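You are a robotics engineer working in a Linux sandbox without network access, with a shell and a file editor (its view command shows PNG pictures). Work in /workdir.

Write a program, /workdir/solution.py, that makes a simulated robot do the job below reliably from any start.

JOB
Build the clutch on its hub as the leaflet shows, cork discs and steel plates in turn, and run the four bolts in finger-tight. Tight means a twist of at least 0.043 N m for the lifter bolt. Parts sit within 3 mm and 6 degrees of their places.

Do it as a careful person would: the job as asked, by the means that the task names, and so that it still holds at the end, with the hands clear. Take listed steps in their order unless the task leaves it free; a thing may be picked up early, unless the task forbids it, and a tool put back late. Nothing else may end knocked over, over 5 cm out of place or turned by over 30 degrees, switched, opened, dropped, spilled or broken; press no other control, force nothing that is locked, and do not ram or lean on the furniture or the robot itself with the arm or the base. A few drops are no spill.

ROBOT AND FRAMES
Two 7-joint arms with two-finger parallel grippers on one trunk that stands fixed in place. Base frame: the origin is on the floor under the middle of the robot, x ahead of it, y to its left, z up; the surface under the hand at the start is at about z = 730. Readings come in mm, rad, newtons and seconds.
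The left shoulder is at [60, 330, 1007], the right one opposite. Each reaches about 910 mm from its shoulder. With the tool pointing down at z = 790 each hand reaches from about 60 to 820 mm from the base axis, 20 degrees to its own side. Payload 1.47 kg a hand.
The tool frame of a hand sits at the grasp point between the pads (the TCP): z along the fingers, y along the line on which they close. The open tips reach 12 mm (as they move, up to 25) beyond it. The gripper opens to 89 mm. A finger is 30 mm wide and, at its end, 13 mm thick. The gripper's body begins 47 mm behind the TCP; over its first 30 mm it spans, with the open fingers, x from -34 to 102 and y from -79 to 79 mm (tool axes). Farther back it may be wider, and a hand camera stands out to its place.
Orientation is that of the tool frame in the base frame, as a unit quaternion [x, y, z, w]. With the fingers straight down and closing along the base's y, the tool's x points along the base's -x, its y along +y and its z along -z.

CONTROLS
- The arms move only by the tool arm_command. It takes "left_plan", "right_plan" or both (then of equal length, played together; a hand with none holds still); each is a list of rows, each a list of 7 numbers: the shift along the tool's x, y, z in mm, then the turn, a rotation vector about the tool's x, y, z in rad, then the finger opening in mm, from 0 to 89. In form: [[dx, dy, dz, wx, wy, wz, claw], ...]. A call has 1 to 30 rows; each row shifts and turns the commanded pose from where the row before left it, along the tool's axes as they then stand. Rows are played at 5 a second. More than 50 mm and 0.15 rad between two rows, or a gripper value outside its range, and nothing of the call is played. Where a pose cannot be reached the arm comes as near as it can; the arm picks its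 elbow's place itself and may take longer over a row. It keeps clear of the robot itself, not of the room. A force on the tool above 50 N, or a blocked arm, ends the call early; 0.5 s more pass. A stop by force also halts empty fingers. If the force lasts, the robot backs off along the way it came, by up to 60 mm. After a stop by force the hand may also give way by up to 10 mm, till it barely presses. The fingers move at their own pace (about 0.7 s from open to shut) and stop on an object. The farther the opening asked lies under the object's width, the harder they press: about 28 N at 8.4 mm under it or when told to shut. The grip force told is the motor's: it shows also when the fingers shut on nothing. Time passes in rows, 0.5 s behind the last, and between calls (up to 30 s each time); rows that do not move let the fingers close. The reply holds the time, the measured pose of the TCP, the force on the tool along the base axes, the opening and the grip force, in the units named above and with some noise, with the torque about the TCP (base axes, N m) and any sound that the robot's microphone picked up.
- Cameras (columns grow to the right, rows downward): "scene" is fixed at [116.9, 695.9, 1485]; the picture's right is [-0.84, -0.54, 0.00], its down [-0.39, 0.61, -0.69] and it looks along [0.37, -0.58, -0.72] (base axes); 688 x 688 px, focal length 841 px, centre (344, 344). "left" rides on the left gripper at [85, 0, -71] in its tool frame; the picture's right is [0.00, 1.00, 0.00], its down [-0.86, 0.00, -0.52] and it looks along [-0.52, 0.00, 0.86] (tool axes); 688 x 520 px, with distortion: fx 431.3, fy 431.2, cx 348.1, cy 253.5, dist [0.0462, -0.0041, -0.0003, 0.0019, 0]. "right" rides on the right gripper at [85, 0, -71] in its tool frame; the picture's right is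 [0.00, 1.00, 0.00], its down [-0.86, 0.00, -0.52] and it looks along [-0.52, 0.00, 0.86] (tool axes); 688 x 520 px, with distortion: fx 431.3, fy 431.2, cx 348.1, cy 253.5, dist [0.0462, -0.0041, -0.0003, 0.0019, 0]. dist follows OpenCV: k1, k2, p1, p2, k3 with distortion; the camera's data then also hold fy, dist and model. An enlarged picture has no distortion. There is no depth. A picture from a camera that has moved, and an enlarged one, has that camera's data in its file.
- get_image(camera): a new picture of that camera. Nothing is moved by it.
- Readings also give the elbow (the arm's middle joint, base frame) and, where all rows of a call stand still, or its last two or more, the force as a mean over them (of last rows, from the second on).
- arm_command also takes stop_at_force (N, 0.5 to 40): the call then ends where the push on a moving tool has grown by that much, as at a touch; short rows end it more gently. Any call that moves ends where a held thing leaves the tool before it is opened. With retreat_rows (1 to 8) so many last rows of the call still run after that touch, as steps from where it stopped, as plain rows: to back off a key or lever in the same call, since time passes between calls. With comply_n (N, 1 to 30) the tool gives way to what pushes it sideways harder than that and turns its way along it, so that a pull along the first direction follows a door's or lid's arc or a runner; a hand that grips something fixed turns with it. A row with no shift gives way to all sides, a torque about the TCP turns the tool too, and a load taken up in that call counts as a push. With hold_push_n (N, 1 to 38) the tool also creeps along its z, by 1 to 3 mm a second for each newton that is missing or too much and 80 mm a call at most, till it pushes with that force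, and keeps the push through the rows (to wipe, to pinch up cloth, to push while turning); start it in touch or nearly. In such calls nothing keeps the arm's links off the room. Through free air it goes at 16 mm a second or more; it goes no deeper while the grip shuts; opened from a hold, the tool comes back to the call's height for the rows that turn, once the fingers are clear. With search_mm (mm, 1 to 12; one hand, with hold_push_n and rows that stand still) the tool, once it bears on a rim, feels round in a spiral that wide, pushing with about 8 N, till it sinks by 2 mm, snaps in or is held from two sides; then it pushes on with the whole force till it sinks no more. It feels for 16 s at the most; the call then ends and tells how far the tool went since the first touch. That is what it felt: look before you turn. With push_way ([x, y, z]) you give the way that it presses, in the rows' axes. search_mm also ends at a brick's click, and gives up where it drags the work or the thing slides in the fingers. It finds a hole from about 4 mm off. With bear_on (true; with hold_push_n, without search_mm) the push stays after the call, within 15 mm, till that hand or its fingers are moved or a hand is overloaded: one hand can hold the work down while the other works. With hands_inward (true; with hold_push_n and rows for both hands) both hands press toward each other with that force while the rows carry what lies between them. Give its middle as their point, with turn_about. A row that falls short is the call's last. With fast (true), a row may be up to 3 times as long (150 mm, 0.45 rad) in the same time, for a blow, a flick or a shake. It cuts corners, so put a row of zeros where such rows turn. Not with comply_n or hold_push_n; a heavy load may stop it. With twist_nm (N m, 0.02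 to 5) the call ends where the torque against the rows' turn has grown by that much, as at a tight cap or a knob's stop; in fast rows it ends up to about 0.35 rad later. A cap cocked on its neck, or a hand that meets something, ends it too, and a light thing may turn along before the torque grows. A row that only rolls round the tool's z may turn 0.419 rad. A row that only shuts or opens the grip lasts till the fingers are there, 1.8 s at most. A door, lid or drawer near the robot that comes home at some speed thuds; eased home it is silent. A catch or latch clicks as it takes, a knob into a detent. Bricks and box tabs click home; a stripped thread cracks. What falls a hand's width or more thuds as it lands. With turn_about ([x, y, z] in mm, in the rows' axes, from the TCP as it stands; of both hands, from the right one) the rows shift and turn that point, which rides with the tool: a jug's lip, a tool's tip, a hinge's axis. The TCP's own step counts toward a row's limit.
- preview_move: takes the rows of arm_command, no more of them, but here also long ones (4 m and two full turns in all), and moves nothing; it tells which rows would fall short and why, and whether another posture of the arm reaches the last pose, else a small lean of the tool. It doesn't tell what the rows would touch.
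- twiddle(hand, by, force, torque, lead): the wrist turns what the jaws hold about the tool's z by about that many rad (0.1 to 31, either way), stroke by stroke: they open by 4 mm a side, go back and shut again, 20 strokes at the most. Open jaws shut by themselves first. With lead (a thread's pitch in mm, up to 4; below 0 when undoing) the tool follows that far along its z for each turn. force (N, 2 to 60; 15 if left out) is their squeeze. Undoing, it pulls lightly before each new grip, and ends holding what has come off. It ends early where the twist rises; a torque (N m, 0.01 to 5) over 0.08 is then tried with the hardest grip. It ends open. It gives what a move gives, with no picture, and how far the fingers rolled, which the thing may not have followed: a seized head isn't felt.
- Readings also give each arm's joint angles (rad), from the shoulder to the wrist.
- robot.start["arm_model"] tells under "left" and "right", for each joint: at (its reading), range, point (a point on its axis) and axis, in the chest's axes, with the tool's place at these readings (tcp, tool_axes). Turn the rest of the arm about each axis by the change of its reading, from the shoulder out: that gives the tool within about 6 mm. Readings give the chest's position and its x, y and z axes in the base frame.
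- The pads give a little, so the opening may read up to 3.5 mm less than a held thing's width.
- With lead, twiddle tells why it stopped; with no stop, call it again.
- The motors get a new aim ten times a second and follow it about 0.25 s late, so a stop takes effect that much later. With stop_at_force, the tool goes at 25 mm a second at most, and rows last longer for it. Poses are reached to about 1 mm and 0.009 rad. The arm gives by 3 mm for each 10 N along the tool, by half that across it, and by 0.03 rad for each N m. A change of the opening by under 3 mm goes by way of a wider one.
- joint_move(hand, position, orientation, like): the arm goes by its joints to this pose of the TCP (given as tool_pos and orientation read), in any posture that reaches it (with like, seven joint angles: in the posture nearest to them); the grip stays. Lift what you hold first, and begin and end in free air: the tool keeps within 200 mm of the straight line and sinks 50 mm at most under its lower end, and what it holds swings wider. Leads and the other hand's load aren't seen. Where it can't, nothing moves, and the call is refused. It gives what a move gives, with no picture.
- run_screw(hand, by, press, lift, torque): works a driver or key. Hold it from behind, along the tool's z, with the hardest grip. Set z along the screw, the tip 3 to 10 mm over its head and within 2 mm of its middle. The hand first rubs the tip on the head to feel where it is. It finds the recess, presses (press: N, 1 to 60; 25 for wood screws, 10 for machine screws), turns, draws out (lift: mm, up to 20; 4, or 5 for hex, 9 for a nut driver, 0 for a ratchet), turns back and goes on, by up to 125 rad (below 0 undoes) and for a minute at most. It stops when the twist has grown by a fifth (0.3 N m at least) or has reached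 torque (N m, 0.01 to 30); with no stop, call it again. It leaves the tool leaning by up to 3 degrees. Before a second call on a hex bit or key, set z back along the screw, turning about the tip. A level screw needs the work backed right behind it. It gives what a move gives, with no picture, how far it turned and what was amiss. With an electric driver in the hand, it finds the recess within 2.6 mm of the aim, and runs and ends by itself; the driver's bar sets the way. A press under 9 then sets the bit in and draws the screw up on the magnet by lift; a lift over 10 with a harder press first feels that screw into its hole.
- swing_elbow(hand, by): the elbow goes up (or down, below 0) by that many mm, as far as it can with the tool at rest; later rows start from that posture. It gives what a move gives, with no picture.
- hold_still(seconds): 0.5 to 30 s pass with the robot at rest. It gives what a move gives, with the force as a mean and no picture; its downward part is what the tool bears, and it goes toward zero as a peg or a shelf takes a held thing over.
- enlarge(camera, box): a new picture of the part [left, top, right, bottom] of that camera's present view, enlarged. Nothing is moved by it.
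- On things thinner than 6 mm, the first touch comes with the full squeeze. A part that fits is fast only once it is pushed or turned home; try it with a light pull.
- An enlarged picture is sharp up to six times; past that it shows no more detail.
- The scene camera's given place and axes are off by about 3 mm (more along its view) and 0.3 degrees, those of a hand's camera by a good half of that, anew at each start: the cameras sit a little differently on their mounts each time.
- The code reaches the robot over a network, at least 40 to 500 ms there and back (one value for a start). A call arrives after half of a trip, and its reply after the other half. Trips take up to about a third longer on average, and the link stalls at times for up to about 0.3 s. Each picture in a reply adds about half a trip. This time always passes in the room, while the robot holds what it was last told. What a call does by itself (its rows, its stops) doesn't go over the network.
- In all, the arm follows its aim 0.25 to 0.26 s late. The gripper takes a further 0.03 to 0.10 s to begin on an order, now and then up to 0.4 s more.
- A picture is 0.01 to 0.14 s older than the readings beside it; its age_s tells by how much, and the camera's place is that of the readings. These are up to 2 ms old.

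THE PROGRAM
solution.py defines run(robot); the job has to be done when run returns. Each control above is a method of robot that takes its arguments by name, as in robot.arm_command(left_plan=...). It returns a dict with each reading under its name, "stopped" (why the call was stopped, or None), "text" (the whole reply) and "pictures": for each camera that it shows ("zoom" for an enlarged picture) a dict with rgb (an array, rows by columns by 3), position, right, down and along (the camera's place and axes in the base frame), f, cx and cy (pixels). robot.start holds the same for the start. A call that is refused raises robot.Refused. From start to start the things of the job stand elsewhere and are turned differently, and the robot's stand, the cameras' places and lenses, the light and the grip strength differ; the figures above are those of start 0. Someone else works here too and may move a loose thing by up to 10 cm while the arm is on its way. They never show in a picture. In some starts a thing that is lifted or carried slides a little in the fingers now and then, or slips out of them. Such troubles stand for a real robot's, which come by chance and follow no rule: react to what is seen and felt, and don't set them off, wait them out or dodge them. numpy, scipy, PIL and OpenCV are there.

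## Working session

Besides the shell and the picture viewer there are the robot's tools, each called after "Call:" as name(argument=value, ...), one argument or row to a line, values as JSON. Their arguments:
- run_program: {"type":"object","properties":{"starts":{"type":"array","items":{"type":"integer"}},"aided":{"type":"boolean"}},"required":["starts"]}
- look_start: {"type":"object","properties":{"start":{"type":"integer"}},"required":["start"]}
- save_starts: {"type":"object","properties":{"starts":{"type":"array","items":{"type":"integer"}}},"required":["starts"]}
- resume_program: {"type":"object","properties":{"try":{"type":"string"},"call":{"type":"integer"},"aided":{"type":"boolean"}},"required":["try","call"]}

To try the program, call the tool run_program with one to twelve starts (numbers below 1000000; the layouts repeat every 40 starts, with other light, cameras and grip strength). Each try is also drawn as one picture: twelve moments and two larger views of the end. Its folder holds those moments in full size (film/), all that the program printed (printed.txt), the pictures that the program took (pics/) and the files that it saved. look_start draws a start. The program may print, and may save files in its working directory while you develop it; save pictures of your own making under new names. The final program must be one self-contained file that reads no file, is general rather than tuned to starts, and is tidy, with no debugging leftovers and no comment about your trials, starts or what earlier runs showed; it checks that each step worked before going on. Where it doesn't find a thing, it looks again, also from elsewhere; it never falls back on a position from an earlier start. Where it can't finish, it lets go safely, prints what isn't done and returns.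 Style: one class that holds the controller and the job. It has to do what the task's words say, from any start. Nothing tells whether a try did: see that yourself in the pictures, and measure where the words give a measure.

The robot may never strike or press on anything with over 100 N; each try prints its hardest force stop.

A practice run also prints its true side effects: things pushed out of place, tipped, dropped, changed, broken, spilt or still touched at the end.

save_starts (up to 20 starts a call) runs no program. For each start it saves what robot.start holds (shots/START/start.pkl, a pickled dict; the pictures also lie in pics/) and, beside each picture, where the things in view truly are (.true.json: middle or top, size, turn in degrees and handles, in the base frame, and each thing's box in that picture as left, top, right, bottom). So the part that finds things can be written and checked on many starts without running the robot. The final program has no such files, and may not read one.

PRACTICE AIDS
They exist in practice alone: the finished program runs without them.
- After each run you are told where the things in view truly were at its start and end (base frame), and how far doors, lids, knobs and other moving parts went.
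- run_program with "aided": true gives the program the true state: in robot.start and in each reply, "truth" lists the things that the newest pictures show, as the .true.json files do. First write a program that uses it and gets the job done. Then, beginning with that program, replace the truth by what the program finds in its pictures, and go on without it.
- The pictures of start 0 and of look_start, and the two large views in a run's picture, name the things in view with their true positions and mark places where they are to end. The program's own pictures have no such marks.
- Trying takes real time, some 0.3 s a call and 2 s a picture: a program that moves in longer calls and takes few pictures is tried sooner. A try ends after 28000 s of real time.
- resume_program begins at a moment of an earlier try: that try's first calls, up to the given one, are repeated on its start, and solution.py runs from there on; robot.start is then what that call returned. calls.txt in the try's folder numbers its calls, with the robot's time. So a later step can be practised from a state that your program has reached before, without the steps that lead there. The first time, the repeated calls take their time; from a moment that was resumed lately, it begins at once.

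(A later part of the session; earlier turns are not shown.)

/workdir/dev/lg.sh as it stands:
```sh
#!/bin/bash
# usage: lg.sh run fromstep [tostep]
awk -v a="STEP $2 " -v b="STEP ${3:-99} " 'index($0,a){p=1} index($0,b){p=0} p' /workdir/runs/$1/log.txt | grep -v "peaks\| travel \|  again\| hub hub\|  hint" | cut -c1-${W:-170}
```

```bash
cd /workdir; W=200 dev/lg.sh 064_start122 0 3 | head -120
```

```text
[95/74] STEP 0 cork 89.2 cpu 36 wall 248 {'joint_move': 24.0, 'arm_command': 0.9, 'enlarge': 97.8}
[96/74] inspect left [596.95 193.11 744.54] 250.0 (90, 75, 62)
[101/79] grip left cork cost 0.0 room 34.6 final at [552.5  206.81 744.78] tilt 0 below 4.5 width 19.7 clash -4.2 z [-0.  0. -1.]
[107/81]   close in [-0.17  0.05 -0.54] depth 5.0 of 4.5 aside 0.2 push 0.3
[108/81]   shut 19.7 27.6 [-0.8, -0.3, 0.9]
[110/82]   load sc 0.68 slid [-0.09  0.23  0.43 -0.34 -0.03 -0.27] opening 19.7 27.8
[110/82] turns [(24.3, 55.8), (24.9, 55.8), (24.9, 55.8), (26.4, 55.8)]
[110/82] carry left [530.07  22.41 830.38]
[113/83]   load sc 0.70 slid [ 0.04 -0.03 -0.09  0.09  0.08  0.06] opening 19.7 27.7
[113/83]   miss [ 1.53 -0.75 -1.07  0.07 -0.03  0.13] hub [-0.81  0.2   1.05] sc 0.58 F [0.4, -0.1, 0.6]
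[115/84]   load sc 0.69 slid [-0.06  0.05  0.06 -0.02 -0.06  0.04] opening 19.7 28.5
[115/84]   miss [ 0.98 -0.46 -0.93 -0.01  0.08  0.18] hub [-0.94  0.17  0.86] sc 0.62 F [1.6, -0.2, 2.7]
[117/85]   load sc 0.69 slid [ 0.01  0.05  0.04  0.02 -0.01 -0.19] opening 19.7 28.3
[117/85]   miss [ 0.86 -0.42 -1.05  0.08  0.1   0.38] hub [-0.8   0.41  0.87] sc 0.62 F [0.8, -1.3, 2.4]
[122/86] RESULT cork [528.83 -24.7  765.73] tilt 0.3 yaw -59.7 sc 0.63 [-0.76 -0.26 26.15] for [ 0.   0.  25.8] hub 0.61
[122/86] STEP 1 steel 124.0 cpu 40 wall 295 {'joint_move': 28.3, 'arm_command': 13.2, 'enlarge': 112.7}
[124/86] inspect right [ 615.76 -164.2   740.42] 250.0 (90, 75, 62)
[130/92] grip right steel cost 1.1 room 9.8 final at [ 613.02 -120.61  735.88] tilt 6 below 4.0 width 13.8 clash 0.1 z [ 0.  -0.1 -1. ]
[135/94]   close in [-1.11 -0.17  0.89] depth 3.1 of 4.0 aside 0.2 push 0.2
[136/94]   shut 13.6 21.1 [-0.1, 0.3, -0.3]
[138/95]   load sc 0.71 slid [-1.96  0.14  0.15  0.23  0.2   2.33] opening 13.6 21.0
[138/95] turns [(23.4, 55.3), (23.9, 55.3), (24.4, 55.3)]
[138/95] carry right [529.03  19.27 830.49]
[139/95] arm_command STOP stopped in row 13 (right hand): the held thing left the tool
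[139/95] LOST steel [527.63 -23.98 837.38] rel [-2.28  1.05 99.38]
[144/96] RESULT steel [530.45 -25.45 766.05] tilt 2.4 yaw 0.1 sc 0.64 [ 0.12 -0.26 26.74] for [ 0.    0.   28.02] hub 0.68
[144/96] STEP 2 cork 150.9 cpu 44 wall 335 {'joint_move': 32.3, 'arm_command': 22.8, 'enlarge': 125.6}
[146/96] inspect left [577.1  321.78 744.14] 250.0 (90, 75, 62)
[148/98] grip left cork cost 0.0 room 22.9 final at [599.77 279.61 744.59] tilt 0 below 4.5 width 19.7 clash -4.1 z [-0.01 -0.   -1.  ]
[154/100]   close in [ 0.45 -0.5  -0.72] depth 5.2 of 4.5 aside 0.7 push 0.6
[155/100]   shut 19.6 27.7 [-0.3, 0.5, -0.5]
[157/101]   load sc 0.70 slid [ 0.09  0.45 -0.06 -0.24  0.02 -0.04] opening 19.6 28.1
[157/101] turns [(25.4, 56.8), (25.8, 56.8), (26.4, 56.8), (27.4, 56.8)]
[157/101] carry left [530.07 -72.46 830.22]
[158/101] arm_command STOP stopped in row 10 (left hand): the held thing left the tool
[158/101] LOST cork [560.13 212.42 849.68] rel [ 30.22 237.45 111.68]
[162/101] inspect left [560.13 212.42 730.  ] 330 (90, 75, 62)
[166/105] NEW cork [582.18 300.05 741.14] tilt 6.8 yaw -4.3 sc 0.78
[167/105] inspect left [582.16 299.87 742.63] 250.0 (90, 75, 62)
[169/107] grip left cork cost 3.6 room 27.7 final at [533.72 303.66 743.36] tilt 6 below 6.5 width 16.9 clash -1.7 z [-0.03 -0.4  -0.92]
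[175/109]   close in [ 0.8  -1.47 -0.83] depth 7.2 of 6.5 aside 0.9 push 0.3
[176/109]   shut 17.2 18.3 [-0.2, 0.4, 0.1]
[178/110]   load sc 0.74 slid [ 0.77 -0.66  0.45 -0.46  0.31  0.69] opening 17.2 18.4
[178/110] turns []
[178/110] carry left [469.62 185.75 780.8 ]
[180/110] arm_command STOP stopped in row 8 (left hand): touch
[180/110] PARKED cork [518.73 183.38 741.95] tilt 0.0 yaw -0.6 sc 0.00 z [ 0.   -0.49 -0.87] True
[184/110] inspect left [518.73 183.38 743.45] 250.0 (90, 75, 62)
[187/113] grip right cork cost 2.0 room 28.2 final at [541.26 142.38 744.43] tilt 1 below 4.5 width 19.7 clash -3.9 z [-0.01  0.   -1.  ]
[193/115]   close in [ 0.69 -0.87  0.92] depth 3.6 of 4.5 aside 1.1 push -1.2
[194/115]   shut 19.7 28.3 [-0.5, -0.2, -0.1]
[196/116]   load sc 0.79 slid [-0.07  0.76  0.34  0.09 -0.15  0.03] opening 19.7 28.2
[196/116] turns [(23.0, 54.8), (23.2, 54.8), (24.1, 54.8), (24.7, 54.8)]
[196/116] carry right [530.09 -72.51 830.52]
[199/117]   load sc 0.80 slid [ 0.09  0.11 -0.14 -0.08  0.12 -0.08] opening 19.7 27.8
[199/117]   miss [ 0.7  -0.78 -0.74 -0.07  0.08  0.1 ] hub [0.29 0.02 1.15] sc 0.66 F [-0.4, -0.1, -1.4]
[201/118]   load sc 0.80 slid [-0.01  0.    0.01  0.02  0.01 -0.02] opening 19.7 27.7
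[201/118]   miss [-0.37  0.02 -1.1   0.08  0.08  0.12] hub [0.27 0.79 0.88] sc 0.69 F [1.1, 0.6, 0.0]
[206/119] RESULT cork [529.3  -25.32 768.3 ] tilt 0.4 yaw -29.9 sc 0.71 [-0.4  -0.52 28.78] for [ 0.    0.   30.24] hub 0.72
```

```bash
cd /workdir; for s in 121 122 124 126 127 128 130 134 142 146 147 149; do echo "== $s: $(grep STEP runs/064_start$s/log.txt | awk '{printf "%s:%d ", $3,$5}') $(grep STEP runs/064_start$s/log.txt | tail -1 | awk '{print $6,$7,$8,$9}')"; for k in LOST MISFIT SHOVE PARKED DRAGGED GONE 'NO GRIP' 'NO TRAVEL' REFUSED SOUND; do echo -n "$k $(grep -c "$k" runs/064_start$s/log.txt)  "; done; echo; done
```

```text
== 121: 0:146 1:177 2:210 3:254 4:306 5:337 6:372 7:401 8:433 9:466 10:501 11:567 12:960 13:1199 14:1417 15:1557 16:1829  cpu 341 wall 2545
LOST 1  MISFIT 3  SHOVE 11  PARKED 4  DRAGGED 0  GONE 15  NO GRIP 0  NO TRAVEL 0  REFUSED 0  SOUND 0  
== 122: 0:89 1:124 2:150 3:232 4:264 5:294 6:325 7:358 8:390 9:424 10:452 11:488 12:624 13:660 14:798 15:934 16:1137  cpu 151 wall 1543
LOST 2  MISFIT 0  SHOVE 0  PARKED 4  DRAGGED 0  GONE 3  NO GRIP 0  NO TRAVEL 2  REFUSED 1  SOUND 0  
== 124: 0:157 1:200 2:248 3:279 4:311 5:345 6:373 7:405 8:442 9:473 10:508 11:538 12:575 13:605 14:728 15:860 16:1060  cpu 202 wall 1548
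LOST 1  MISFIT 0  SHOVE 0  PARKED 0  DRAGGED 0  GONE 2  NO GRIP 0  NO TRAVEL 0  REFUSED 0  SOUND 1  
== 126: 0:99 1:188 2:222 3:268 4:301 5:333 6:385 7:413 8:445 9:478 10:507 11:544 12:657 13:686 14:855 15:996 16:1236  cpu 177 wall 1729
LOST 1  MISFIT 0  SHOVE 8  PARKED 3  DRAGGED 0  GONE 6  NO GRIP 0  NO TRAVEL 2  REFUSED 0  SOUND 0  
== 127: 0:141 1:220 2:349 3:377 4:407 5:452 6:484 7:523 8:559 9:592 10:627 11:658 12:1014 13:1087 14:1240 15:1372 16:1773  cpu 361 wall 2468
LOST 0  MISFIT 2  SHOVE 8  PARKED 1  DRAGGED 0  GONE 11  NO GRIP 0  NO TRAVEL 2  REFUSED 0  SOUND 0  
== 128: 0:131 1:168 2:193 3:225 4:257 5:285 6:337 7:370 8:404 9:433 10:462 11:574 12:656 13:687 14:862 15:978 16:1206  cpu 224 wall 1704
LOST 0  MISFIT 2  SHOVE 9  PARKED 2  DRAGGED 0  GONE 14  NO GRIP 0  NO TRAVEL 0  REFUSED 0  SOUND 0  
== 130: 0:97 1:128 2:215 3:245 4:302 5:336 6:407 7:438 8:479 9:517 10:559 11:1320  cpu 297 wall 1800
LOST 0  MISFIT 2  SHOVE 30  PARKED 2  DRAGGED 0  GONE 9  NO GRIP 0  NO TRAVEL 211  REFUSED 1617  SOUND 0  
== 134: 0:123 1:155 2:207 3:264 4:297 5:358 6:396 7:426 8:458 9:492 10:568 11:672 12:746 13:949 14:1166 15:1317 16:1472  cpu 229 wall 2013
LOST 2  MISFIT 2  SHOVE 4  PARKED 1  DRAGGED 0  GONE 4  NO GRIP 0  NO TRAVEL 0  REFUSED 0  SOUND 1  
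== 142: 0:102 1:134 2:196 3:226 4:415 5:444 6:478 7:515 8:567 9:607 10:639 11:715 12:764 13:797 14:977 15:1105 16:1251  cpu 182 wall 1700
LOST 3  MISFIT 1  SHOVE 0  PARKED 0  DRAGGED 1  GONE 1  NO GRIP 0  NO TRAVEL 1  REFUSED 0  SOUND 0  
== 146: 0:149 1:199 2:256 3:294 4:396 5:440 6:485 7:521 8:570 9:617 10:660 11:714 12:762 13:806 14:955 15:1152 16:1475  cpu 161 wall 1734
LOST 0  MISFIT 1  SHOVE 0  PARKED 2  DRAGGED 0  GONE 1  NO GRIP 0  NO TRAVEL 2  REFUSED 1  SOUND 0  
== 147: 0:73 1:100 2:263 3:293 4:327 5:355 6:390 7:424 8:454 9:516 10:555 11:625  cpu 108 wall 993
LOST 0  MISFIT 1  SHOVE 4  PARKED 0  DRAGGED 1  GONE 6  NO GRIP 17  NO TRAVEL 0  REFUSED 0  SOUND 0  
== 149: 0:107 1:138 2:233 3:265 4:457 5:527 6:565 7:594 8:627 9:657 10:729 11:806 12:836 13:870 14:984 15:1127 16:1311  cpu 204 wall 1803
LOST 0  MISFIT 2  SHOVE 13  PARKED 3  DRAGGED 1  GONE 6  NO GRIP 0  NO TRAVEL 7  REFUSED 65  SOUND 0  
```

```bash
cd /workdir; W=210 dev/lg.sh 064_start130 10 12 | grep -v "carry\|inspect" | awk '/REFUSED/{n++; if(n>4) next} /NO TRAVEL/{m++; if(m>3) next} /RISE/{r++; if(r>3) next} {print}' | grep -v "  load\|  miss" | head -120
```

```text
[393/183] STEP 10 spring 559.3 cpu 85 wall 752 {'joint_move': 88.7, 'arm_command': 159.8, 'enlarge': 242.0}
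[397/186] SHOVE right spring [334.71 -86.09 738.42] tilt 0.8 yaw -45.7 sc 0.82 rel [-45.42 -11.42  11.42] way [-0.34 -0.94  0.  ] 38.0 slope 27 bite 8 cost 5.7 blockers []
[402/186]   touched [-10.97   3.62  -2.53] [-0.2, 1.6, 1.4]
[404/186] arm_command STOP stopped in row 5 (right hand): touch
[405/186]   in [-7.48  1.93 -2.73] [0.2, -0.8, 2.1]
[406/186]   shoved [-20.47 -33.77  -2.73] [-0.6, 1.1, 2.4]
[414/189] GONE spring [ 323.17 -117.8   738.42] tilt 0.8 yaw -45.7 sc 0.82
[425/198] NEW spring [ 335.55 -107.9   739.47] tilt 0.3 yaw 165.1 sc 0.70
[430/202] SHOVE left spring [ 335.24 -107.48  740.18] tilt 0.6 yaw 165.0 sc 0.70 rel [-45.   -32.86  13.18] way [ 0.64 -0.77  0.  ] 42.0 slope 45 bite 8 cost 2.2 blockers []
[436/202]   touched [-0.07 -0.47 -4.04] [-1.5, 0.6, 2.5]
[438/202]   in [-0.07 -0.47 -2.44] [-0.1, -0.6, 1.9]
[439/202] arm_command STOP stopped in row 8 (left hand): touch
[439/202]   shoved [ 7.43 -8.57 -2.74] [-2.3, 1.4, 2.5]
[456/212] SHOVE left spring [ 340.2  -113.57  740.41] tilt 0.4 yaw 164.9 sc 0.70 rel [-40.1  -38.78  13.41] way [ 0.94 -0.34  0.  ] 70.0 slope 38 bite 10 cost 3.6 blockers []
[462/212]   touched [ -3.52 -11.6   -4.64] [-0.1, -2.1, 2.2]
[464/212] arm_command STOP stopped in row 4 (left hand): touch
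[465/212]   in [ -4.34 -10.21  -1.84] [0.7, -0.4, 2.2]
[466/212]   shoved [ 61.44 -34.15  -1.84] [-1.5, -0.6, 2.6]
[469/212] RISE left [ 75.  81. -18.  23. -18. 116.  43.]
[477/217] GONE spring [ 400.73 -135.61  740.41] tilt 0.4 yaw 164.9 sc 0.70
[488/226] NEW spring [ 353.69 -109.08  740.07] tilt 2.5 yaw 44.8 sc 0.74
[493/230] SHOVE left spring [ 353.69 -109.08  740.07] tilt 2.5 yaw 44.8 sc 0.74 rel [-26.67 -33.86  13.06] way [ 0.5  -0.87  0.  ] 46.0 slope 32 bite 8 cost 4.5 blockers []
[495/230] REFUSED it found no way there; nothing moved
[496/230] REFUSED it found no way there; nothing moved
[497/230] REFUSED it found no way there; nothing moved
[498/230] REFUSED it found no way there; nothing moved
[498/230] RISE left [ 52.  15.   8. 108. -38.  76.  31.]
[502/230] NO TRAVEL left [314.21 -98.07 818.43] [ 0.73  0.42 -0.53] [ 0.5  -0.87  0.  ]
[508/234] SHOVE left spring [ 353.69 -109.08  740.07] tilt 2.5 yaw 44.8 sc 0.74 rel [-26.67 -33.86  13.06] way [ 0.87 -0.5   0.  ] 62.0 slope 38 bite 8 cost 6.3 blockers []
[514/234]   touched [ -7.18 -10.04  -2.54] [-0.4, -0.9, 2.3]
[516/234] arm_command STOP stopped in row 4 (left hand): touch
[517/234]   in [-5.73 -9.54 -1.84] [1.2, 0.5, 1.5]
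[518/234]   shoved [ 47.96 -40.54  -1.84] [-2.1, 0.0, 1.5]
[529/239] GONE spring [ 402.88 -137.48  740.07] tilt 2.5 yaw 44.8 sc 0.74
[540/248] NEW spring [ 366.75 -111.45  738.89] tilt 0.7 yaw 74.9 sc 0.79
[544/251] SHOVE right spring [392.43 -36.75 738.65] tilt 0.6 yaw -0.1 sc 0.86 rel [12.07 38.07 11.65] way [ 0.94 -0.34  0.  ] 58.0 slope 32 bite 8 cost 4.9 blockers []
[549/251]   touched [ 5.88 11.25 -4.49] [-0.9, 0.7, 1.5]
[551/251] arm_command STOP stopped in row 4 (right hand): touch
[552/251]   in [ 6.19 10.86 -1.59] [0.8, -1.2, 1.3]
[553/251]   shoved [60.7  -8.98 -1.59] [-0.5, 0.7, 2.1]
[564/257] GONE spring [444.21 -55.59 738.65] tilt 0.6 yaw -0.1 sc 0.86
[577/268] NEW spring [395.61 -42.17 738.75] tilt 0.1 yaw -15.1 sc 0.82
[582/272] SHOVE left spring [ 366.75 -111.45  738.89] tilt 0.7 yaw 74.9 sc 0.79 rel [-13.52 -36.56  11.89] way [ 0.87 -0.5   0.  ] 58.0 slope 32 bite 6 cost 7.6 blockers []
[588/272]   touched [ -5.89 -10.44  -4.19] [-0.5, -0.1, 2.3]
[590/272] arm_command STOP stopped in row 3 (left hand): touch
[591/272]   in [-5.54 -9.34 -2.89] [1.1, 1.2, 2.1]
[592/272]   shoved [ 44.69 -38.34  -2.89] [-0.7, -1.0, 1.7]
[603/277] GONE spring [ 412.54 -137.88  738.89] tilt 0.7 yaw 74.9 sc 0.79
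[615/287] NEW spring [ 369.33 -111.35  738.98] tilt 1.2 yaw 89.9 sc 0.76
[620/291] SHOVE right spring [ 369.33 -111.35  738.98] tilt 1.2 yaw 89.9 sc 0.76 rel [-11.12 -36.5   11.98] way [-0.94  0.34  0.  ] 62.0 slope 27 bite 8 cost 9.0 blockers []
[625/291]   touched [ -3.55 -10.32  -4.03] [0.2, -0.1, 2.2]
[627/291] arm_command STOP stopped in row 5 (right hand): touch
[628/291]   in [-4.56 -9.63 -2.63] [1.0, 1.6, 1.1]
[629/291]   shoved [-62.82  11.57  -2.63] [0.1, -0.2, 1.4]
[632/291] RISE right [  5.  -4.   0. 171. 108.  58. -76.]
[633/291] NO TRAVEL right [ 313.96 -142.94  901.4 ] [ 0.    0.38 -0.93] [-0.    0.93  0.38]
[634/291] NO TRAVEL right [ 339.82 -136.38  901.4 ] [-0.19  0.33 -0.93] [-0.46  0.8   0.38]
[642/295] GONE spring [314.84 -91.52 738.98] tilt 1.2 yaw 89.9 sc 0.76
[666/304] NEW spring [ 361.05 -102.69  743.56] tilt 47.8 yaw 24.7 sc 0.74
[677/307] SHOVE left spring [395.61 -42.17 738.75] tilt 0.1 yaw -15.1 sc 0.82 rel [15.36 32.57 11.75] way [-0.77  0.64  0.  ] 50.0 slope 27 bite 6 cost 9.0 blockers [('bolt', [97.0, 89.0])]
[682/310] grip left bolt cost 0.0 room 24.1 final at [476.53  12.99 747.16] tilt 0 below 3.5 width 10.5 clash -13.7 z [ 0.04 -0.26 -0.96]
[688/312]   close in [0.62 0.11 0.62] depth 2.9 of 3.5 aside 0.6 push 0.8
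[689/312]   shut 10.1 27.9 [-0.5, 0.5, 0.1]
[693/313] arm_command STOP stopped in row 13 (left hand): touch
[693/313] PARKED bolt [430.86 112.28 733.86] tilt 0.0 yaw -1.4 sc 0.00 z [ 0.03 -0.27 -0.96] True
[706/316] SHOVE left spring [395.61 -42.17 738.75] tilt 0.1 yaw -15.1 sc 0.82 rel [15.36 32.57 11.75] way [-0.77  0.64  0.  ] 50.0 slope 27 bite 6 cost 7.0 blockers []
[712/316]   touched [ 7.59  9.9  -5.43] [0.7, 0.8, 1.3]
[714/316] arm_command STOP stopped in row 9 (left hand): touch
[715/316]   in [ 1.05  1.25 -2.93] [-0.4, -1.2, 1.7]
[716/316]   shoved [-37.25  33.39  -2.93] [1.5, -0.5, 2.7]
[742/324] grip right spring cost 4.0 room 4.0 final at [361.2  -13.62 753.42] tilt 0 below 4.5 width 16.0 clash -14.8 z [ 0.04 -0.17 -0.98]
[755/328] grip right spring cost 9.2 room 3.0 final at [360.07 -14.   752.7 ] tilt 0 below 4.5 width 16.0 clash -14.1 z [ 0.04 -0.17 -0.98]
[762/330]   close in [ 0.96 -0.69  0.01] depth 4.5 of 4.5 aside 0.7 push 0.3
[763/330]   shut 15.9 28.0 [0.2, 1.3, 0.3]
[767/331] turns [(15.1, 60.1), (15.1, 60.1), (15.1, 60.1), (15.2, 60.1)]
[773/333]   sank 12.8 of 13.5 [-0.4, -0.3, -0.7]
[778/334] RESULT spring [366.32 -59.47 785.48] tilt 1.3 yaw -15.0 sc 0.74 [-14.6   15.01  46.06] for [-14.85  14.85  46.  ] hub 0.71
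[778/334] STEP 11 spring 1320.7 cpu 297 wall 1800 {'joint_move': 200.4, 'arm_command': 303.9, 'enlarge': 452.3}
[783/338] SHOVE left spring [ 361.05 -102.69  743.56] tilt 47.8 yaw 24.7 sc 0.74 rel [-27.31 -28.88  12.95] way [-0.64  0.77  0.  ] 70.0 slope 38 bite 4 cost 10.6 blockers []
[789/338]   touched [-8.77 -7.91 -3.94] [-0.7, -1.4, 1.8]
[791/338] arm_command STOP stopped in row 4 (left hand): touch
[792/338]   in [-6.82 -6.87 -2.44] [0.3, 1.5, 0.9]
[793/338]   shoved [-51.81  46.75  -2.44] [0.2, 0.2, 1.5]
[802/341] GONE spring [319.84 -53.57 743.56] tilt 47.8 yaw 24.7 sc 0.74
[838/368] NEW spring [ 361.64 -102.26  738.77] tilt 1.2 yaw 59.9 sc 0.70
[843/372] SHOVE right spring [ 361.64 -102.26  738.77] tilt 1.2 yaw 59.9 sc 0.70 rel [-18.55 -27.3   11.77] way [-0.94  0.34  0.  ] 54.0 slope 23 bite 6 cost 14.7 blockers []
[848/372]   touched [ -3.68 -11.06  -2.81] [-0.9, 0.2, 2.4]
[850/372] arm_command STOP stopped in row 5 (right hand): touch
[851/372]   in [-3.39 -8.37 -1.41] [0.1, 1.0, 1.6]
[852/372]   shoved [-54.13  10.1   -1.41] [1.0, -0.5, 2.4]
[865/376] GONE spring [315.3  -85.39 738.77] tilt 1.2 yaw 59.9 sc 0.70
[929/393] JOINTS DIFFER [  49.   -1.   18.  153. -109.   31.   39.] asked [  67.   -1.    0.  153. -110.   32.   39.] [277.5, -29.7, 828.9] [77.2, 286.8, 1299.0]
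[932/396] NEW spring [351.79 -94.29 739.96] tilt 0.5 yaw 29.9 sc 0.70
[943/399] SHOVE left spring [351.79 -94.29 739.96] tilt 0.5 yaw 29.9 sc 0.70 rel [-28.38 -19.57  12.96] way [-0.87  0.5   0.  ] 54.0 slope 23 bite 4 cost 16.7 blockers []
[959/402] SHOVE left spring [351.79 -94.29 739.96] tilt 0.5 yaw 29.9 sc 0.70 rel [-28.38 -19.57  12.96] way [ 0.5  -0.87  0.  ] 62.0 slope 32 bite 2 cost 18.3 blockers []
[973/405] SHOVE left spring [351.79 -94.29 739.96] tilt 0.5 yaw 29.9 sc 0.70 rel [-28.38 -19.57  12.96] way [-0.87  0.5   0.  ] 54.0 slope 23 bite 4 cost 19.7 blockers []
[989/408] SHOVE left spring [351.79 -94.29 739.96] tilt 0.5 yaw 29.9 sc 0.70 rel [-28.38 -19.57  12.96] way [ 0.5  -0.87  0.  ] 62.0 slope 32 bite 2 cost 21.3 blockers []
[1003/411] SHOVE left spring [351.79 -94.29 739.96] tilt 0.5 yaw 29.9 sc 0.70 rel [-28.38 -19.57  12.96] way [-0.87  0.5   0.  ] 54.0 slope 23 bite 4 cost 22.7 blockers []
[1019/414] SHOVE left spring [351.79 -94.29 739.96] tilt 0.5 yaw 29.9 sc 0.70 rel [-28.38 -19.57  12.96] way [ 0.5  -0.87  0.  ] 62.0 slope 32 bite 2 cost 24.3 blockers []
[1033/417] SHOVE left spring [351.79 -94.29 739.96] tilt 0.5 yaw 29.9 sc 0.70 rel [-28.38 -19.57  12.96] way [-0.87  0.5   0.  ] 54.0 slope 23 bite 4 cost 25.7 blockers []
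[1049/420] SHOVE left spring [351.79 -94.29 739.96] tilt 0.5 yaw 29.9 sc 0.70 rel [-28.38 -19.57  12.96] way [ 0.5  -0.87  0.  ] 62.0 slope 32 bite 2 cost 27.3 blockers []
[1063/423] SHOVE left spring [351.79 -94.29 739.96] tilt 0.5 yaw 29.9 sc 0.70 rel [-28.38 -19.57  12.96] way [-0.87  0.5   0.  ] 54.0 slope 23 bite 4 cost 28.7 blockers []
[1079/426] SHOVE left spring [351.79 -94.29 739.96] tilt 0.5 yaw 29.9 sc 0.70 rel [-28.38 -19.57  12.96] way [ 0.5  -0.87  0.  ] 62.0 slope 32 bite 2 cost 30.3 blockers []
[1093/429] SHOVE left spring [351.79 -94.29 739.96] tilt 0.5 yaw 29.9 sc 0.70 rel [-28.38 -19.57  12.96] way [-0.87  0.5   0.  ] 54.0 slope 23 bite 4 cost 31.7 blockers []
[1109/432] SHOVE left spring [351.79 -94.29 739.96] tilt 0.5 yaw 29.9 sc 0.70 rel [-28.38 -19.57  12.96] way [ 0.5  -0.87  0.  ] 62.0 slope 32 bite 2 cost 33.3 blockers []
[1123/435] SHOVE left spring [351.79 -94.29 739.96] tilt 0.5 yaw 29.9 sc 0.70 rel [-28.38 -19.57  12.96] way [-0.87  0.5   0.  ] 54.0 slope 23 bite 4 cost 34.7 blockers []
[1139/438] SHOVE left spring [351.79 -94.29 739.96] tilt 0.5 yaw 29.9 sc 0.70 rel [-28.38 -19.57  12.96] way [ 0.5  -0.87  0.  ] 62.0 slope 32 bite 2 cost 36.3 blockers []
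[1153/441] SHOVE left spring [351.79 -94.29 739.96] tilt 0.5 yaw 29.9 sc 0.70 rel [-28.38 -19.57  12.96] way [-0.87  0.5   0.  ] 54.0 slope 23 bite 4 cost 37.7 blockers []
[1169/444] SHOVE left spring [351.79 -94.29 739.96] tilt 0.5 yaw 29.9 sc 0.70 rel [-28.38 -19.57  12.96] way [ 0.5  -0.87  0.  ] 62.0 slope 32 bite 2 cost 39.3 blockers []
[1183/447] SHOVE left spring [351.79 -94.29 739.96] tilt 0.5 yaw 29.9 sc 0.70 rel [-28.38 -19.57  12.96] way [-0.87  0.5   0.  ] 54.0 slope 23 bite 4 cost 40.7 blockers []
[1200/450] SHOVE left spring [351.79 -94.29 739.96] tilt 0.5 yaw 29.9 sc 0.70 rel [-28.38 -19.57  12.96] way [ 0.5  -0.87  0.  ] 62.0 slope 32 bite 2 cost 42.3 blockers []
```

```bash
cd /workdir; for r in 064_start121 064_start126 064_start127 064_start128 064_start134 064_start147 064_start149; do echo "== $r"; awk '/ SHOVE /{sub(/tilt/,"t"); s=$0; sub(/\[[^]]*\] t/,"t",s); n=split($0,a," rel "); printf "%s %s %s rel %s\n",$1,$3,$4,substr(a[2],1,110); p=1; next} p&&/STOP|touched|  in |shoved/{print "      " substr($0,1,90)} /shoved/{p=0} / grip /{p=0}' runs/$r/log.txt | sed 's/arm_command STOP stopped//; s/  */ /g' | tr '\n' '|' | sed 's/|\(\[[0-9/]*\] \(left\|right\)\)/\n\1/g; s/| \[[0-9/]*\]/ |/g' | cut -c1-330; echo; done
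```

```text
== 064_start121
[441/219] right spring rel [-21.86 39.34 12.69] way [0.87 0.5 0. ] 50.0 slope 38 bite 8 cost 2.8 blockers [] | touched [-6.22 10.76 -3.94] [1.0, 0.5, 2.0] | in row 4 (right hand): touch | in [-5.07 9.16 -2.04] [0.1, -0.1, 1.4] | shoved [38.23 34.16 -2.04] [-1.1, 1.1, 2.3]
[479/239] right spring rel [-12.82 37.96 11.29] way [0.77 0.64 0. ] 42.0 slope 27 bite 8 cost 6.1 blockers [] | touched [-8.97 9.49 -4.63] [-1.3, -0.2, 0.7] | in row 4 (right hand): touch | in [-6.83 9.64 -3.73] [1.0, -1.4, 2.0] | shoved [25.34 36.64 -3.73] [-0.7, 0.0, 2.1]
[514/257] left spring rel [ 0.72 42.84 11.76] way [-0.87 0.5 0. ] 42.0 slope 27 bite 8 cost 7.7 blockers [('bolt', [26.0, 98.0])]
[536/266] left spring rel [ 0.72 42.84 11.76] way [-0.87 0.5 0. ] 42.0 slope 27 bite 8 cost 5.7 blockers [] | touched [ 7.21 11.18 -3.43] [0.2, 0.7, 4.4] | in row 4 (left hand): touch | in [ 7.26 10.38 -2.93] [-0.5, -2.2, 2.5] | shoved [-29.11 31.38 -2.93] [-0.2, -0.5, 1.3]
[574/285] right spring rel [-3.04 40.97 11.71] way [-0.87 -0.5 0. ] 82.0 slope 27 bite 8 cost 8.9 blockers [] | touched [-6.26 9.64 -5.33] [0.0, 1.1, 1.9] | in row 8 (right hand): touch | in [-1.61 3.73 -2.83] [-0.2, -0.5, 1.5] | shoved [-72.62 -37.27 -2.83] [1.5, 0.3, 1.2]
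[781/378] left star rel [-72.79 181.79 10.92] way [-0. -1. 0.] 22.0 slope 90 bite 0 cost 0.8 blockers [] | touched [-0.25 -0.49 -3.6 ] [-1.8, 0.6, 4.8] | in [-0.25 -0.49 -2. ] [0.1, -0.4, 0.1] | shoved [ -0.25 -22.49 -2. ] [0.3, 0.5, 0.8]
[1179/537] left bolt rel [-13.95 -37.07 12.58] way [ 0.77 -0.64 0. ] 42.0 slope 27 bite 8 cost 3.1 blockers [] | touched [-8.32 -9.61 -5.13] [-0.6, -1.3, 2.4] | in row 6 (left hand): touch | in [-4.98 -7.16 -4.13] [1.2, 0.3, 2.1] | shoved [ 27.19 -34.16 -4.13] [-1.1, -0.8, 1.9]
[1208/547] left bolt rel [-12.35 -34.76 10.93] way [ 0.77 -0.64 0. ] 46.0 slope 23 bite 8 cost 8.1 blockers [] | touched [ -6.39 -11.08 -3.41] [-0.3, -0.4, 1.6] | in [ 1.33 -1.89 -1.81] [-1.6, 0.3, 2.1] | shoved [ 36.56 -31.46 -1.81] [-1.0, -0.5, 1.7]
[1237/558] right bolt rel [ 21.66 -53.42 5.57] way [0.64 0.77 0. ] 86.0 slope 32 bite 10 cost 6.4 blockers [] | touched [ 9.42 -8.55 -5.89] [0.9, -3.1, 1.5] | in row 5 (right hand): touch | in [ 7.26 -5.11 -2.79] [-0.9, -1.3, 1.3] | shoved [62.54 60.77 -2.79] [-0.7, -1.8, 2.4]
[1265/569] right bolt rel [ 29.18 -32.94 6.66] way [0.94 0.34 0. ] 46.0 slope 32 bite 8 cost 4.5 blockers [] | touched [ 4.61 -12.83 -3.69] [-0.8, -1.4, 1.9] | in row 6 (right hand): touch | in [ 3.42 -7.14 -2.69] [-0.9, 0.9, 1.8] | shoved [46.65 8.6 -2.69] [-0.7, -0.4, 2.3]
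[1301/581] right bolt rel [78.85 -4.14 0.14] way [0.87 0.5 0. ] 22.0 slope 45 bite 8 cost 1.4 blockers [] | touched [ 0.18 -0.46 -2.44] [0.9, -0.7, 3.3] | in [ 0.18 -0.46 -0.84] [1.0, 0.1, 1.4] | shoved [19.24 10.54 -0.84] [-0.4, -0.5, 2.9]|

== 064_start126
[457/231] right spring rel [ 14.74 -35.35 11.59] way [0.94 0.34 0. ] 54.0 slope 27 bite 8 cost 7.1 blockers [('bolt', [-24.0, -60.0])]
[483/241] right spring rel [ 14.74 -35.35 11.59] way [0.94 0.34 0. ] 54.0 slope 27 bite 8 cost 5.1 blockers [] | touched [ 3.1 -12.06 -5.53] [0.0, -1.0, 1.9] | in row 9 (right hand): touch | in [-0.58 -2.97 -2.33] [-1.0, 0.9, 1.5] | shoved [50.16 15.5 -2.33] [-0.4, 0.4, 1.7]
[799/365] left bolt rel [-29.39 -26.28 11.79] way [ 0.77 -0.64 0. ] 62.0 slope 27 bite 8 cost 3.9 blockers [] | touched [ -8.07 -10.27 -4.93] [0.2, -1.5, 2.5] | in row 3 (left hand): touch | in [ -7.84 -10.12 -2.03] [0.8, 0.0, 0.5] | shoved [ 39.66 -49.97 -2.03] [-0.4, 0.9, 1.6]
[830/377] left bolt rel [-27.75 -26.98 12.25] way [ 0.77 -0.64 0. ] 62.0 slope 27 bite 8 cost 6.9 blockers [] | touched [ -7.28 -10.3 -4.93] [1.5, -1.2, 2.0] | in row 6 (left hand): touch | in [-4.55 -4.55 -2.23] [0.1, 0.1, 1.7] | shoved [ 42.95 -44.4 -2.23] [-0.9, -0.8, 3.1]
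[876/398] left bolt rel [-28.34 -23.93 11.12] way [-0.64 0.77 0. ] 58.0 slope 27 bite 8 cost 7.2 blockers [] | touched [-8.49 -7.74 -4.93] [-0.5, -0.1, 2.4] | in row 5 (left hand): touch | in [-8.84 -5.81 -2.83] [-0.1, 0.2, 0.6] | shoved [-46.12 38.63 -2.83] [0.1, -0.7, 1.5]
[905/408] left bolt rel [-29.73 -22.97 11.65] way [-0.5 0.87 0. ] 66.0 slope 27 bite 8 cost 10.2 blockers [] | touched [-10.32 -8.36 -3.63] [1.3, -2.1, 3.8] | in row 4 (left hand): touch | in [-8.72 -6.01 -2.33] [2.2, 0.3, 1.6] | shoved [-41.72 51.15 -2.33] [-0.6, -1.0, 1.9]
[953/431] left bolt rel [-31.42 -21.84 6.97] way [ 0.5 -0.87 0. ] 66.0 slope 27 bite 8 cost 11.7 blockers [] | touched [-11.83 -7.5 -4.53] [-0.5, -0.1, 1.6] | in row 5 (left hand): touch | in [-8.93 -3.55 -2.13] [0.4, 0.3, 1.6] | shoved [ 24.07 -60.7 -2.13] [-1.2, 0.0, 1.4]
[983/442] right bolt rel [-26.64 -25.83 11.49] way [-0.94 0.34 0. ] 46.0 slope 23 bite 6 cost 11.1 blockers [] | touched [ -3.27 -11.14 -5.31] [0.7, -1.5, 2.0] | in [ 0.83 0.14 -3.71] [0.0, -1.0, 1.7] | shoved [-42.39 15.87 -3.71] [0.3, -0.3, 2.0]|

== 064_start127
[505/254] left spring rel [21.17 46.53 13.07] way [ 0.77 -0.64 0. ] 62.0 slope 38 bite 8 cost 9.8 blockers [('bolt', [44.0, 11.0])] | touched [ 8. 9.78 -4.24] [1.2, -0.4, 1.9] | in row 4 (left hand): touch | in [ 4.97 8.93 -1.44] [0.2, -0.3, 0.3] | shoved [ 52.46 -30.92 -1.44] [-0.6, 2.0, 2.0]
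[535/266] right spring rel [20.9 41.47 13.28] way [ 0.98 -0.17 0. ] 46.0 slope 45 bite 6 cost 5.1 blockers [] | in row 8 (right hand): touch
[548/272] left spring rel [20.57 42.29 14.19] way [-0.87 0.5 0. ] 46.0 slope 38 bite 10 cost 5.3 blockers [] | touched [ 5.3 9.71 -3.54] [1.5, 0.9, 1.6] | in row 5 (left hand): touch | in [ 4.65 6.21 -1.54] [-0.5, -0.2, 0.7] | shoved [-35.19 29.21 -1.54] [0.3, -0.3, 1.9]
[579/285] right spring rel [-8.8 49.18 14.06] way [0.77 0.64 0. ] 30.0 slope 38 bite 8 cost 2.0 blockers [] | touched [-7.99 8.48 -3.44] [-0.2, 1.6, 2.1] | in row 4 (right hand): touch | in [-5.75 9.33 -1.94] [0.7, -1.2, 1.1] | shoved [17.23 28.61 -1.94] [-1.2, -0.7, 2.3]
[608/297] left spring rel [ 1.5 45.51 13.94] way [-0.87 0.5 0. ] 38.0 slope 32 bite 8 cost 5.3 blockers [] | touched [ 5.38 12.1 -4.69] [0.6, 0.8, 1.6] | in row 4 (left hand): touch | in [ 4.63 9.8 -1.49] [0.1, -0.6, 1.1] | shoved [-28.27 28.8 -1.49] [0.8, -0.1, 1.5]
[640/310] left spring rel [-18.39 50.93 15.32] way [0.64 0.77 0. ] 30.0 slope 38 bite 10 cost 6.5 blockers [] | touched [-9.87 8.1 -3.64] [-1.0, 1.2, 2.1] | in row 3 (left hand): touch | in [-8.42 8.67 -2.34] [-0.5, 0.0, 1.8] | shoved [10.86 31.65 -2.34] [-1.8, -1.0, 2.6]
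[890/402] left bolt rel [43.94 10.7 10.39] way [ 0.64 -0.77 0. ] 38.0 slope 32 bite 8 cost 7.1 blockers [] | touched [ 9.68 7.66 -3.99] [1.1, 1.3, 1.6] | in row 6 (left hand): touch | in [ 6.53 3.42 -2.79] [-0.5, -1.1, 1.0] | shoved [ 30.96 -25.69 -2.79] [-0.1, 1.5, 1.8]
[920/413] right bolt rel [45.73 2.55 11.35] way [0.5 0.87 0. ] 38.0 slope 27 bite 8 cost 4.7 blockers [] | touched [11.53 -5.78 -4.33] [0.7, -0.7, 2.9] | in [ 1.14 0.22 -2.73] [1.2, -1.0, 2.2] | shoved [20.14 33.13 -2.73] [0.6, -1.4, 2.5]|

== 064_start128
[672/322] right bolt rel [61.15 3.23 2.59] way [0.64 0.77 0. ] 22.0 slope 38 bite 8 cost 1.7 blockers [] | touched [ 9.07 -5.29 0.46] [-2.2, 1.3, 3.6] | in [-0.13 2.42 2.06] [-0.4, -0.4, -0.2] | shoved [14.01 19.27 2.06] [0.0, 0.0, 0.3]
[778/360] right bolt rel [ 11.32 -47.26 10.06] way [-0.77 -0.64 0. ] 34.0 slope 27 bite 8 cost 5.1 blockers [] | touched [ 6.61 -8.79 -1.33] [-0.1, 1.7, 2.1] | in row 4 (right hand): touch | in [ 6.67 -8.44 -1.43] [-1.4, -0.2, 1.8] | shoved [-19.37 -30.3 -1.43] [0.6, -0.1, 2.1]
[807/372] right bolt rel [ 10.62 -47.95 10.57] way [0.87 0.5 0. ] 62.0 slope 32 bite 10 cost 5.1 blockers [] | touched [ 4.78 -10.06 -2.89] [0.3, -0.9, 1.9] | in row 4 (right hand): touch | in [ 4.13 -9.56 0.01] [-0.2, 0.1, 1.9] | shoved [57.83 21.44 0.01] [0.3, -1.6, 2.4]
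[841/387] right bolt rel [ 15.33 -42.68 11.61] way [0.64 0.77 0. ] 78.0 slope 27 bite 6 cost 7.2 blockers [] | touched [ 8.86 -8.69 -3.23] [0.8, 0.1, 2.9] | in row 4 (right hand): touch | in [ 8.31 -6.35 -2.43] [-0.9, 0.2, 0.5] | shoved [58.45 53.4 -2.43] [0.4, -1.3, 1.9]
[870/399] right bolt rel [ 15. -43.41 11.01] way [0.87 0.5 0. ] 58.0 slope 32 bite 10 cost 7.9 blockers [] | touched [ 6.64 -10.54 -3.09] [1.2, -0.7, 1.9] | in row 5 (right hand): touch | in [ 4.49 -9.84 -1.09] [-0.1, -0.7, 0.9] | shoved [54.72 19.16 -1.09] [-0.1, -0.1, 1.0]
[899/411] right bolt rel [ 16.4 -40.81 11.26] way [0.64 0.77 0. ] 78.0 slope 27 bite 6 cost 10.2 blockers [] | touched [ 9.43 -8.11 -3.03] [1.6, -0.5, 1.9] | in row 5 (right hand): touch | in [ 7.17 -6.08 -1.53] [-0.2, -0.2, 1.1] | shoved [57.31 53.67 -1.53] [0.3, -0.5, 2.5]
[927/422] right bolt rel [ 16.62 -41.04 10.89] way [-0.87 -0.5 0. ] 46.0 slope 23 bite 10 cost 10.6 blockers [] | touched [ 5.06 -10.83 -3.91] [0.6, 0.3, 2.7] | in [-0.94 -0.44 -2.31] [0.3, -0.7, 2.5] | shoved [-40.78 -23.44 -2.31] [1.0, 0.6, 0.6]
[948/429] right bolt rel [-21.98 -59.04 6.74] way [-0.87 -0.5 0. ] 46.0 slope 32 bite 8 cost 7.0 blockers [] | touched [ 7.31 -10.78 -3.49] [0.8, -0.1, 1.9] | in row 3 (right hand): touch | in [ 6.36 -8.78 -1.79] [-0.2, 1.4, 1.6] | shoved [-33.48 -31.78 -1.79] [0.7, -0.9, 1.0]
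[969/435] right bolt rel [-41.7 -72.19 1.01] way [ 0.98 -0.17 0. ] 58.0 slope 32 bite 6 cost 5.2 blockers [] | touched [ -1.93 -10.87 -6.09] [0.2, -0.8, -0.3] | in row 8 (right hand): touch | in [-1.99 -3.64 -2.69] [0.2, 1.1, 1.2] | shoved [ 55.12 -13.72 -2.69] [-0.2, -0.8, 0.2]|

== 064_start134
[520/260] right spring rel [-42.82 40.35 11.68] way [0.64 0.77 0. ] 34.0 slope 45 bite 10 cost 2.0 blockers [] | touched [-0.12 -0.6 -2.24] [-0.9, 0.9, 1.8] | in [-0.12 -0.6 -0.64] [0.3, 0.3, 0.7] | shoved [21.74 25.44 -0.64] [-3.7, 0.5, 2.9]
[579/284] right star rel [ 49.9 -21.84 2.24] way [0.87 0.5 0. ] 54.0 slope 38 bite 8 cost 4.5 blockers [] | touched [ 6.49 -11.32 -2.24] [1.7, -0.4, 2.0] | in row 4 (right hand): touch | in [ 7.44 -9.92 0.16] [-0.3, 0.4, 2.3] | shoved [54.2 17.08 0.16] [-1.1, -1.5, 1.4]
[608/298] right star rel [75.61 9.02 -0.53] way [ 0.87 -0.5 0. ] 26.0 slope 38 bite 10 cost 1.9 blockers [] | touched [ 6.82 11.39 -2.84] [0.8, 0.7, 1.5] | in row 4 (right hand): touch | in [ 7.37 11.09 -1.34] [0.0, -1.1, 1.7] | shoved [29.89 -1.91 -1.34] [0.1, 1.0, 1.6]
[684/333] right star rel [79.33 4.51 -0.38] way [0.64 0.77 0. ] 26.0 slope 45 bite 8 cost 1.6 blockers [] | touched [ 0.14 0.49 -0.64] [-0.9, -0.1, 4.2] | in [0.14 0.49 0.96] [-0.8, -0.4, 0.1] | shoved [16.85 20.41 0.96] [0.0, 0.4, 0.5]|

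== 064_start147
[509/252] right spring rel [ 3.58 -55.49 10.48] way [ 0.87 -0.5 0. ] 22.0 slope 38 bite 10 cost 2.2 blockers [] | touched [ -5.46 -10.41 -3.74] [-1.1, -0.7, 2.7] | in row 4 (right hand): touch | in [-6.31 -8.31 -0.84] [0.8, 0.9, 1.7] | shoved [ 12.74 -19.31 -0.84] [-1.0, 0.2, 1.1]
[563/273] right spring rel [ 41.04 -29.04 10.89] way [0.87 0.5 0. ] 30.0 slope 38 bite 10 cost 3.5 blockers [] | touched [ 6.57 -10.71 -3.94] [-0.7, -0.6, 2.6] | in row 4 (right hand): touch | in [ 4.32 -10.91 -2.84] [-0.1, 0.3, 1.2] | shoved [30.3 4.09 -2.84] [-0.8, -0.3, 1.5]
[599/292] right spring rel [ 47.04 -19.25 11.9 ] way [0.77 0.64 0. ] 34.0 slope 38 bite 10 cost 6.8 blockers [] | touched [ 7.63 -9.45 -4.04] [0.4, -1.5, 2.4] | in row 3 (right hand): touch | in [ 7.79 -8.5 -3.04] [0.0, -0.7, 1.5] | shoved [33.84 13.36 -3.04] [-0.3, -1.0, 2.2]
[635/311] right spring rel [50.46 -7.95 10.42] way [0.77 0.64 0. ] 30.0 slope 32 bite 6 cost 8.7 blockers [] | touched [ 7.84 -10.1 -4.69] [2.1, -0.6, 1.8] | in row 5 (right hand): touch | in [ 5.1 -6.55 -2.59] [0.0, 0.1, 2.1] | shoved [28.09 12.74 -2.59] [0.0, -0.9, 2.5]|

== 064_start149
[837/372] right bolt rel [-18.46 35.08 12.27] way [0.77 0.64 0. ] 50.0 slope 27 bite 8 cost 3.4 blockers []
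[845/374] right bolt rel [-18.46 35.08 12.27] way [0.77 0.64 0. ] 50.0 slope 27 bite 8 cost 6.4 blockers []
[853/376] right bolt rel [-18.46 35.08 12.27] way [-0.94 -0.34 0. ] 50.0 slope 27 bite 10 cost 7.7 blockers [] | touched [-3.36 11.68 -3.93] [0.2, -0.2, 2.0] | in row 4 (right hand): touch | in [-2.17 9.79 -2.93] [-0.1, 0.7, 1.8] | shoved [-49.16 -7.31 -2.93] [2.9, -0.5, 3.1]
[879/386] right bolt rel [-19.91 33.53 11.57] way [-0.64 -0.77 0. ] 70.0 slope 27 bite 6 cost 8.8 blockers []
[887/388] right bolt rel [-19.91 33.53 11.57] way [0.77 0.64 0. ] 50.0 slope 27 bite 8 cost 9.4 blockers []
[893/390] right bolt rel [-19.91 33.53 11.57] way [-0.94 -0.34 0. ] 50.0 slope 27 bite 8 cost 10.7 blockers [] | touched [-4.75 11.14 -4.83] [0.9, -0.4, 2.6] | in row 4 (right hand): touch | in [-3.56 10.35 -1.83] [0.2, -0.5, 1.1] | shoved [-50.54 -6.75 -1.83] [-0.6, -0.2, 3.1]
[922/400] right bolt rel [-19.7 33.51 11.67] way [-0.64 -0.77 0. ] 70.0 slope 27 bite 6 cost 11.8 blockers []
[930/402] right bolt rel [-19.7 33.51 11.67] way [0.77 0.64 0. ] 50.0 slope 27 bite 8 cost 12.4 blockers []
[936/404] right bolt rel [-19.7 33.51 11.67] way [-0.94 -0.34 0. ] 50.0 slope 27 bite 8 cost 13.7 blockers [] | touched [-5.54 11.67 -3.23] [-0.3, 1.6, 2.4] | in [-1.43 0.4 -1.63] [0.5, 0.7, 2.4] | shoved [-48.42 -16.7 -1.63] [0.8, 1.6, 2.4]
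[962/415] left bolt rel [-50.9 6.59 7.33] way [-0.34 0.94 0. ] 38.0 slope 32 bite 8 cost 5.2 blockers [] | touched [-12.33 -5.5 -4.09] [-0.2, -0.2, 2.4] | in row 6 (left hand): touch | in [-8.24 -3.81 -1.99] [-0.3, 0.4, 1.5] | shoved [-21.24 31.9 -1.99] [-0.1, -0.8, 1.4]
[996/427] left bolt rel [-49.89 30.44 5.98] way [-0.5 0.87 0. ] 46.0 slope 23 bite 2 cost 15.3 blockers []
[1007/430] left bolt rel [-49.4 30.14 5.94] way [-0.5 0.87 0. ] 46.0 slope 23 bite 2 cost 18.3 blockers [] | touched [-10.57 -6.13 -3.11] [-0.1, 0.7, 2.2] | in row 8 (left hand): touch | in [-0.87 -0.08 -1.31] [0.0, 0.7, 0.9] | shoved [-23.87 39.75 -1.31] [0.6, -0.3, 1.6]
[1078/453] right bolt rel [-89.58 46.71 0.23] way [ 0.64 -0.77 0. ] 22.0 slope 90 bite 0 cost 0.8 blockers [] | touched [-0.22 -0.93 1.8 ] [-0.4, -0.8, 3.1] | in [-0.22 -0.93 3.4 ] [0.5, 0.7, 0.4] | shoved [ 13.92 -17.78 3.4 ] [-0.5, 0.4, 0.2]|
```

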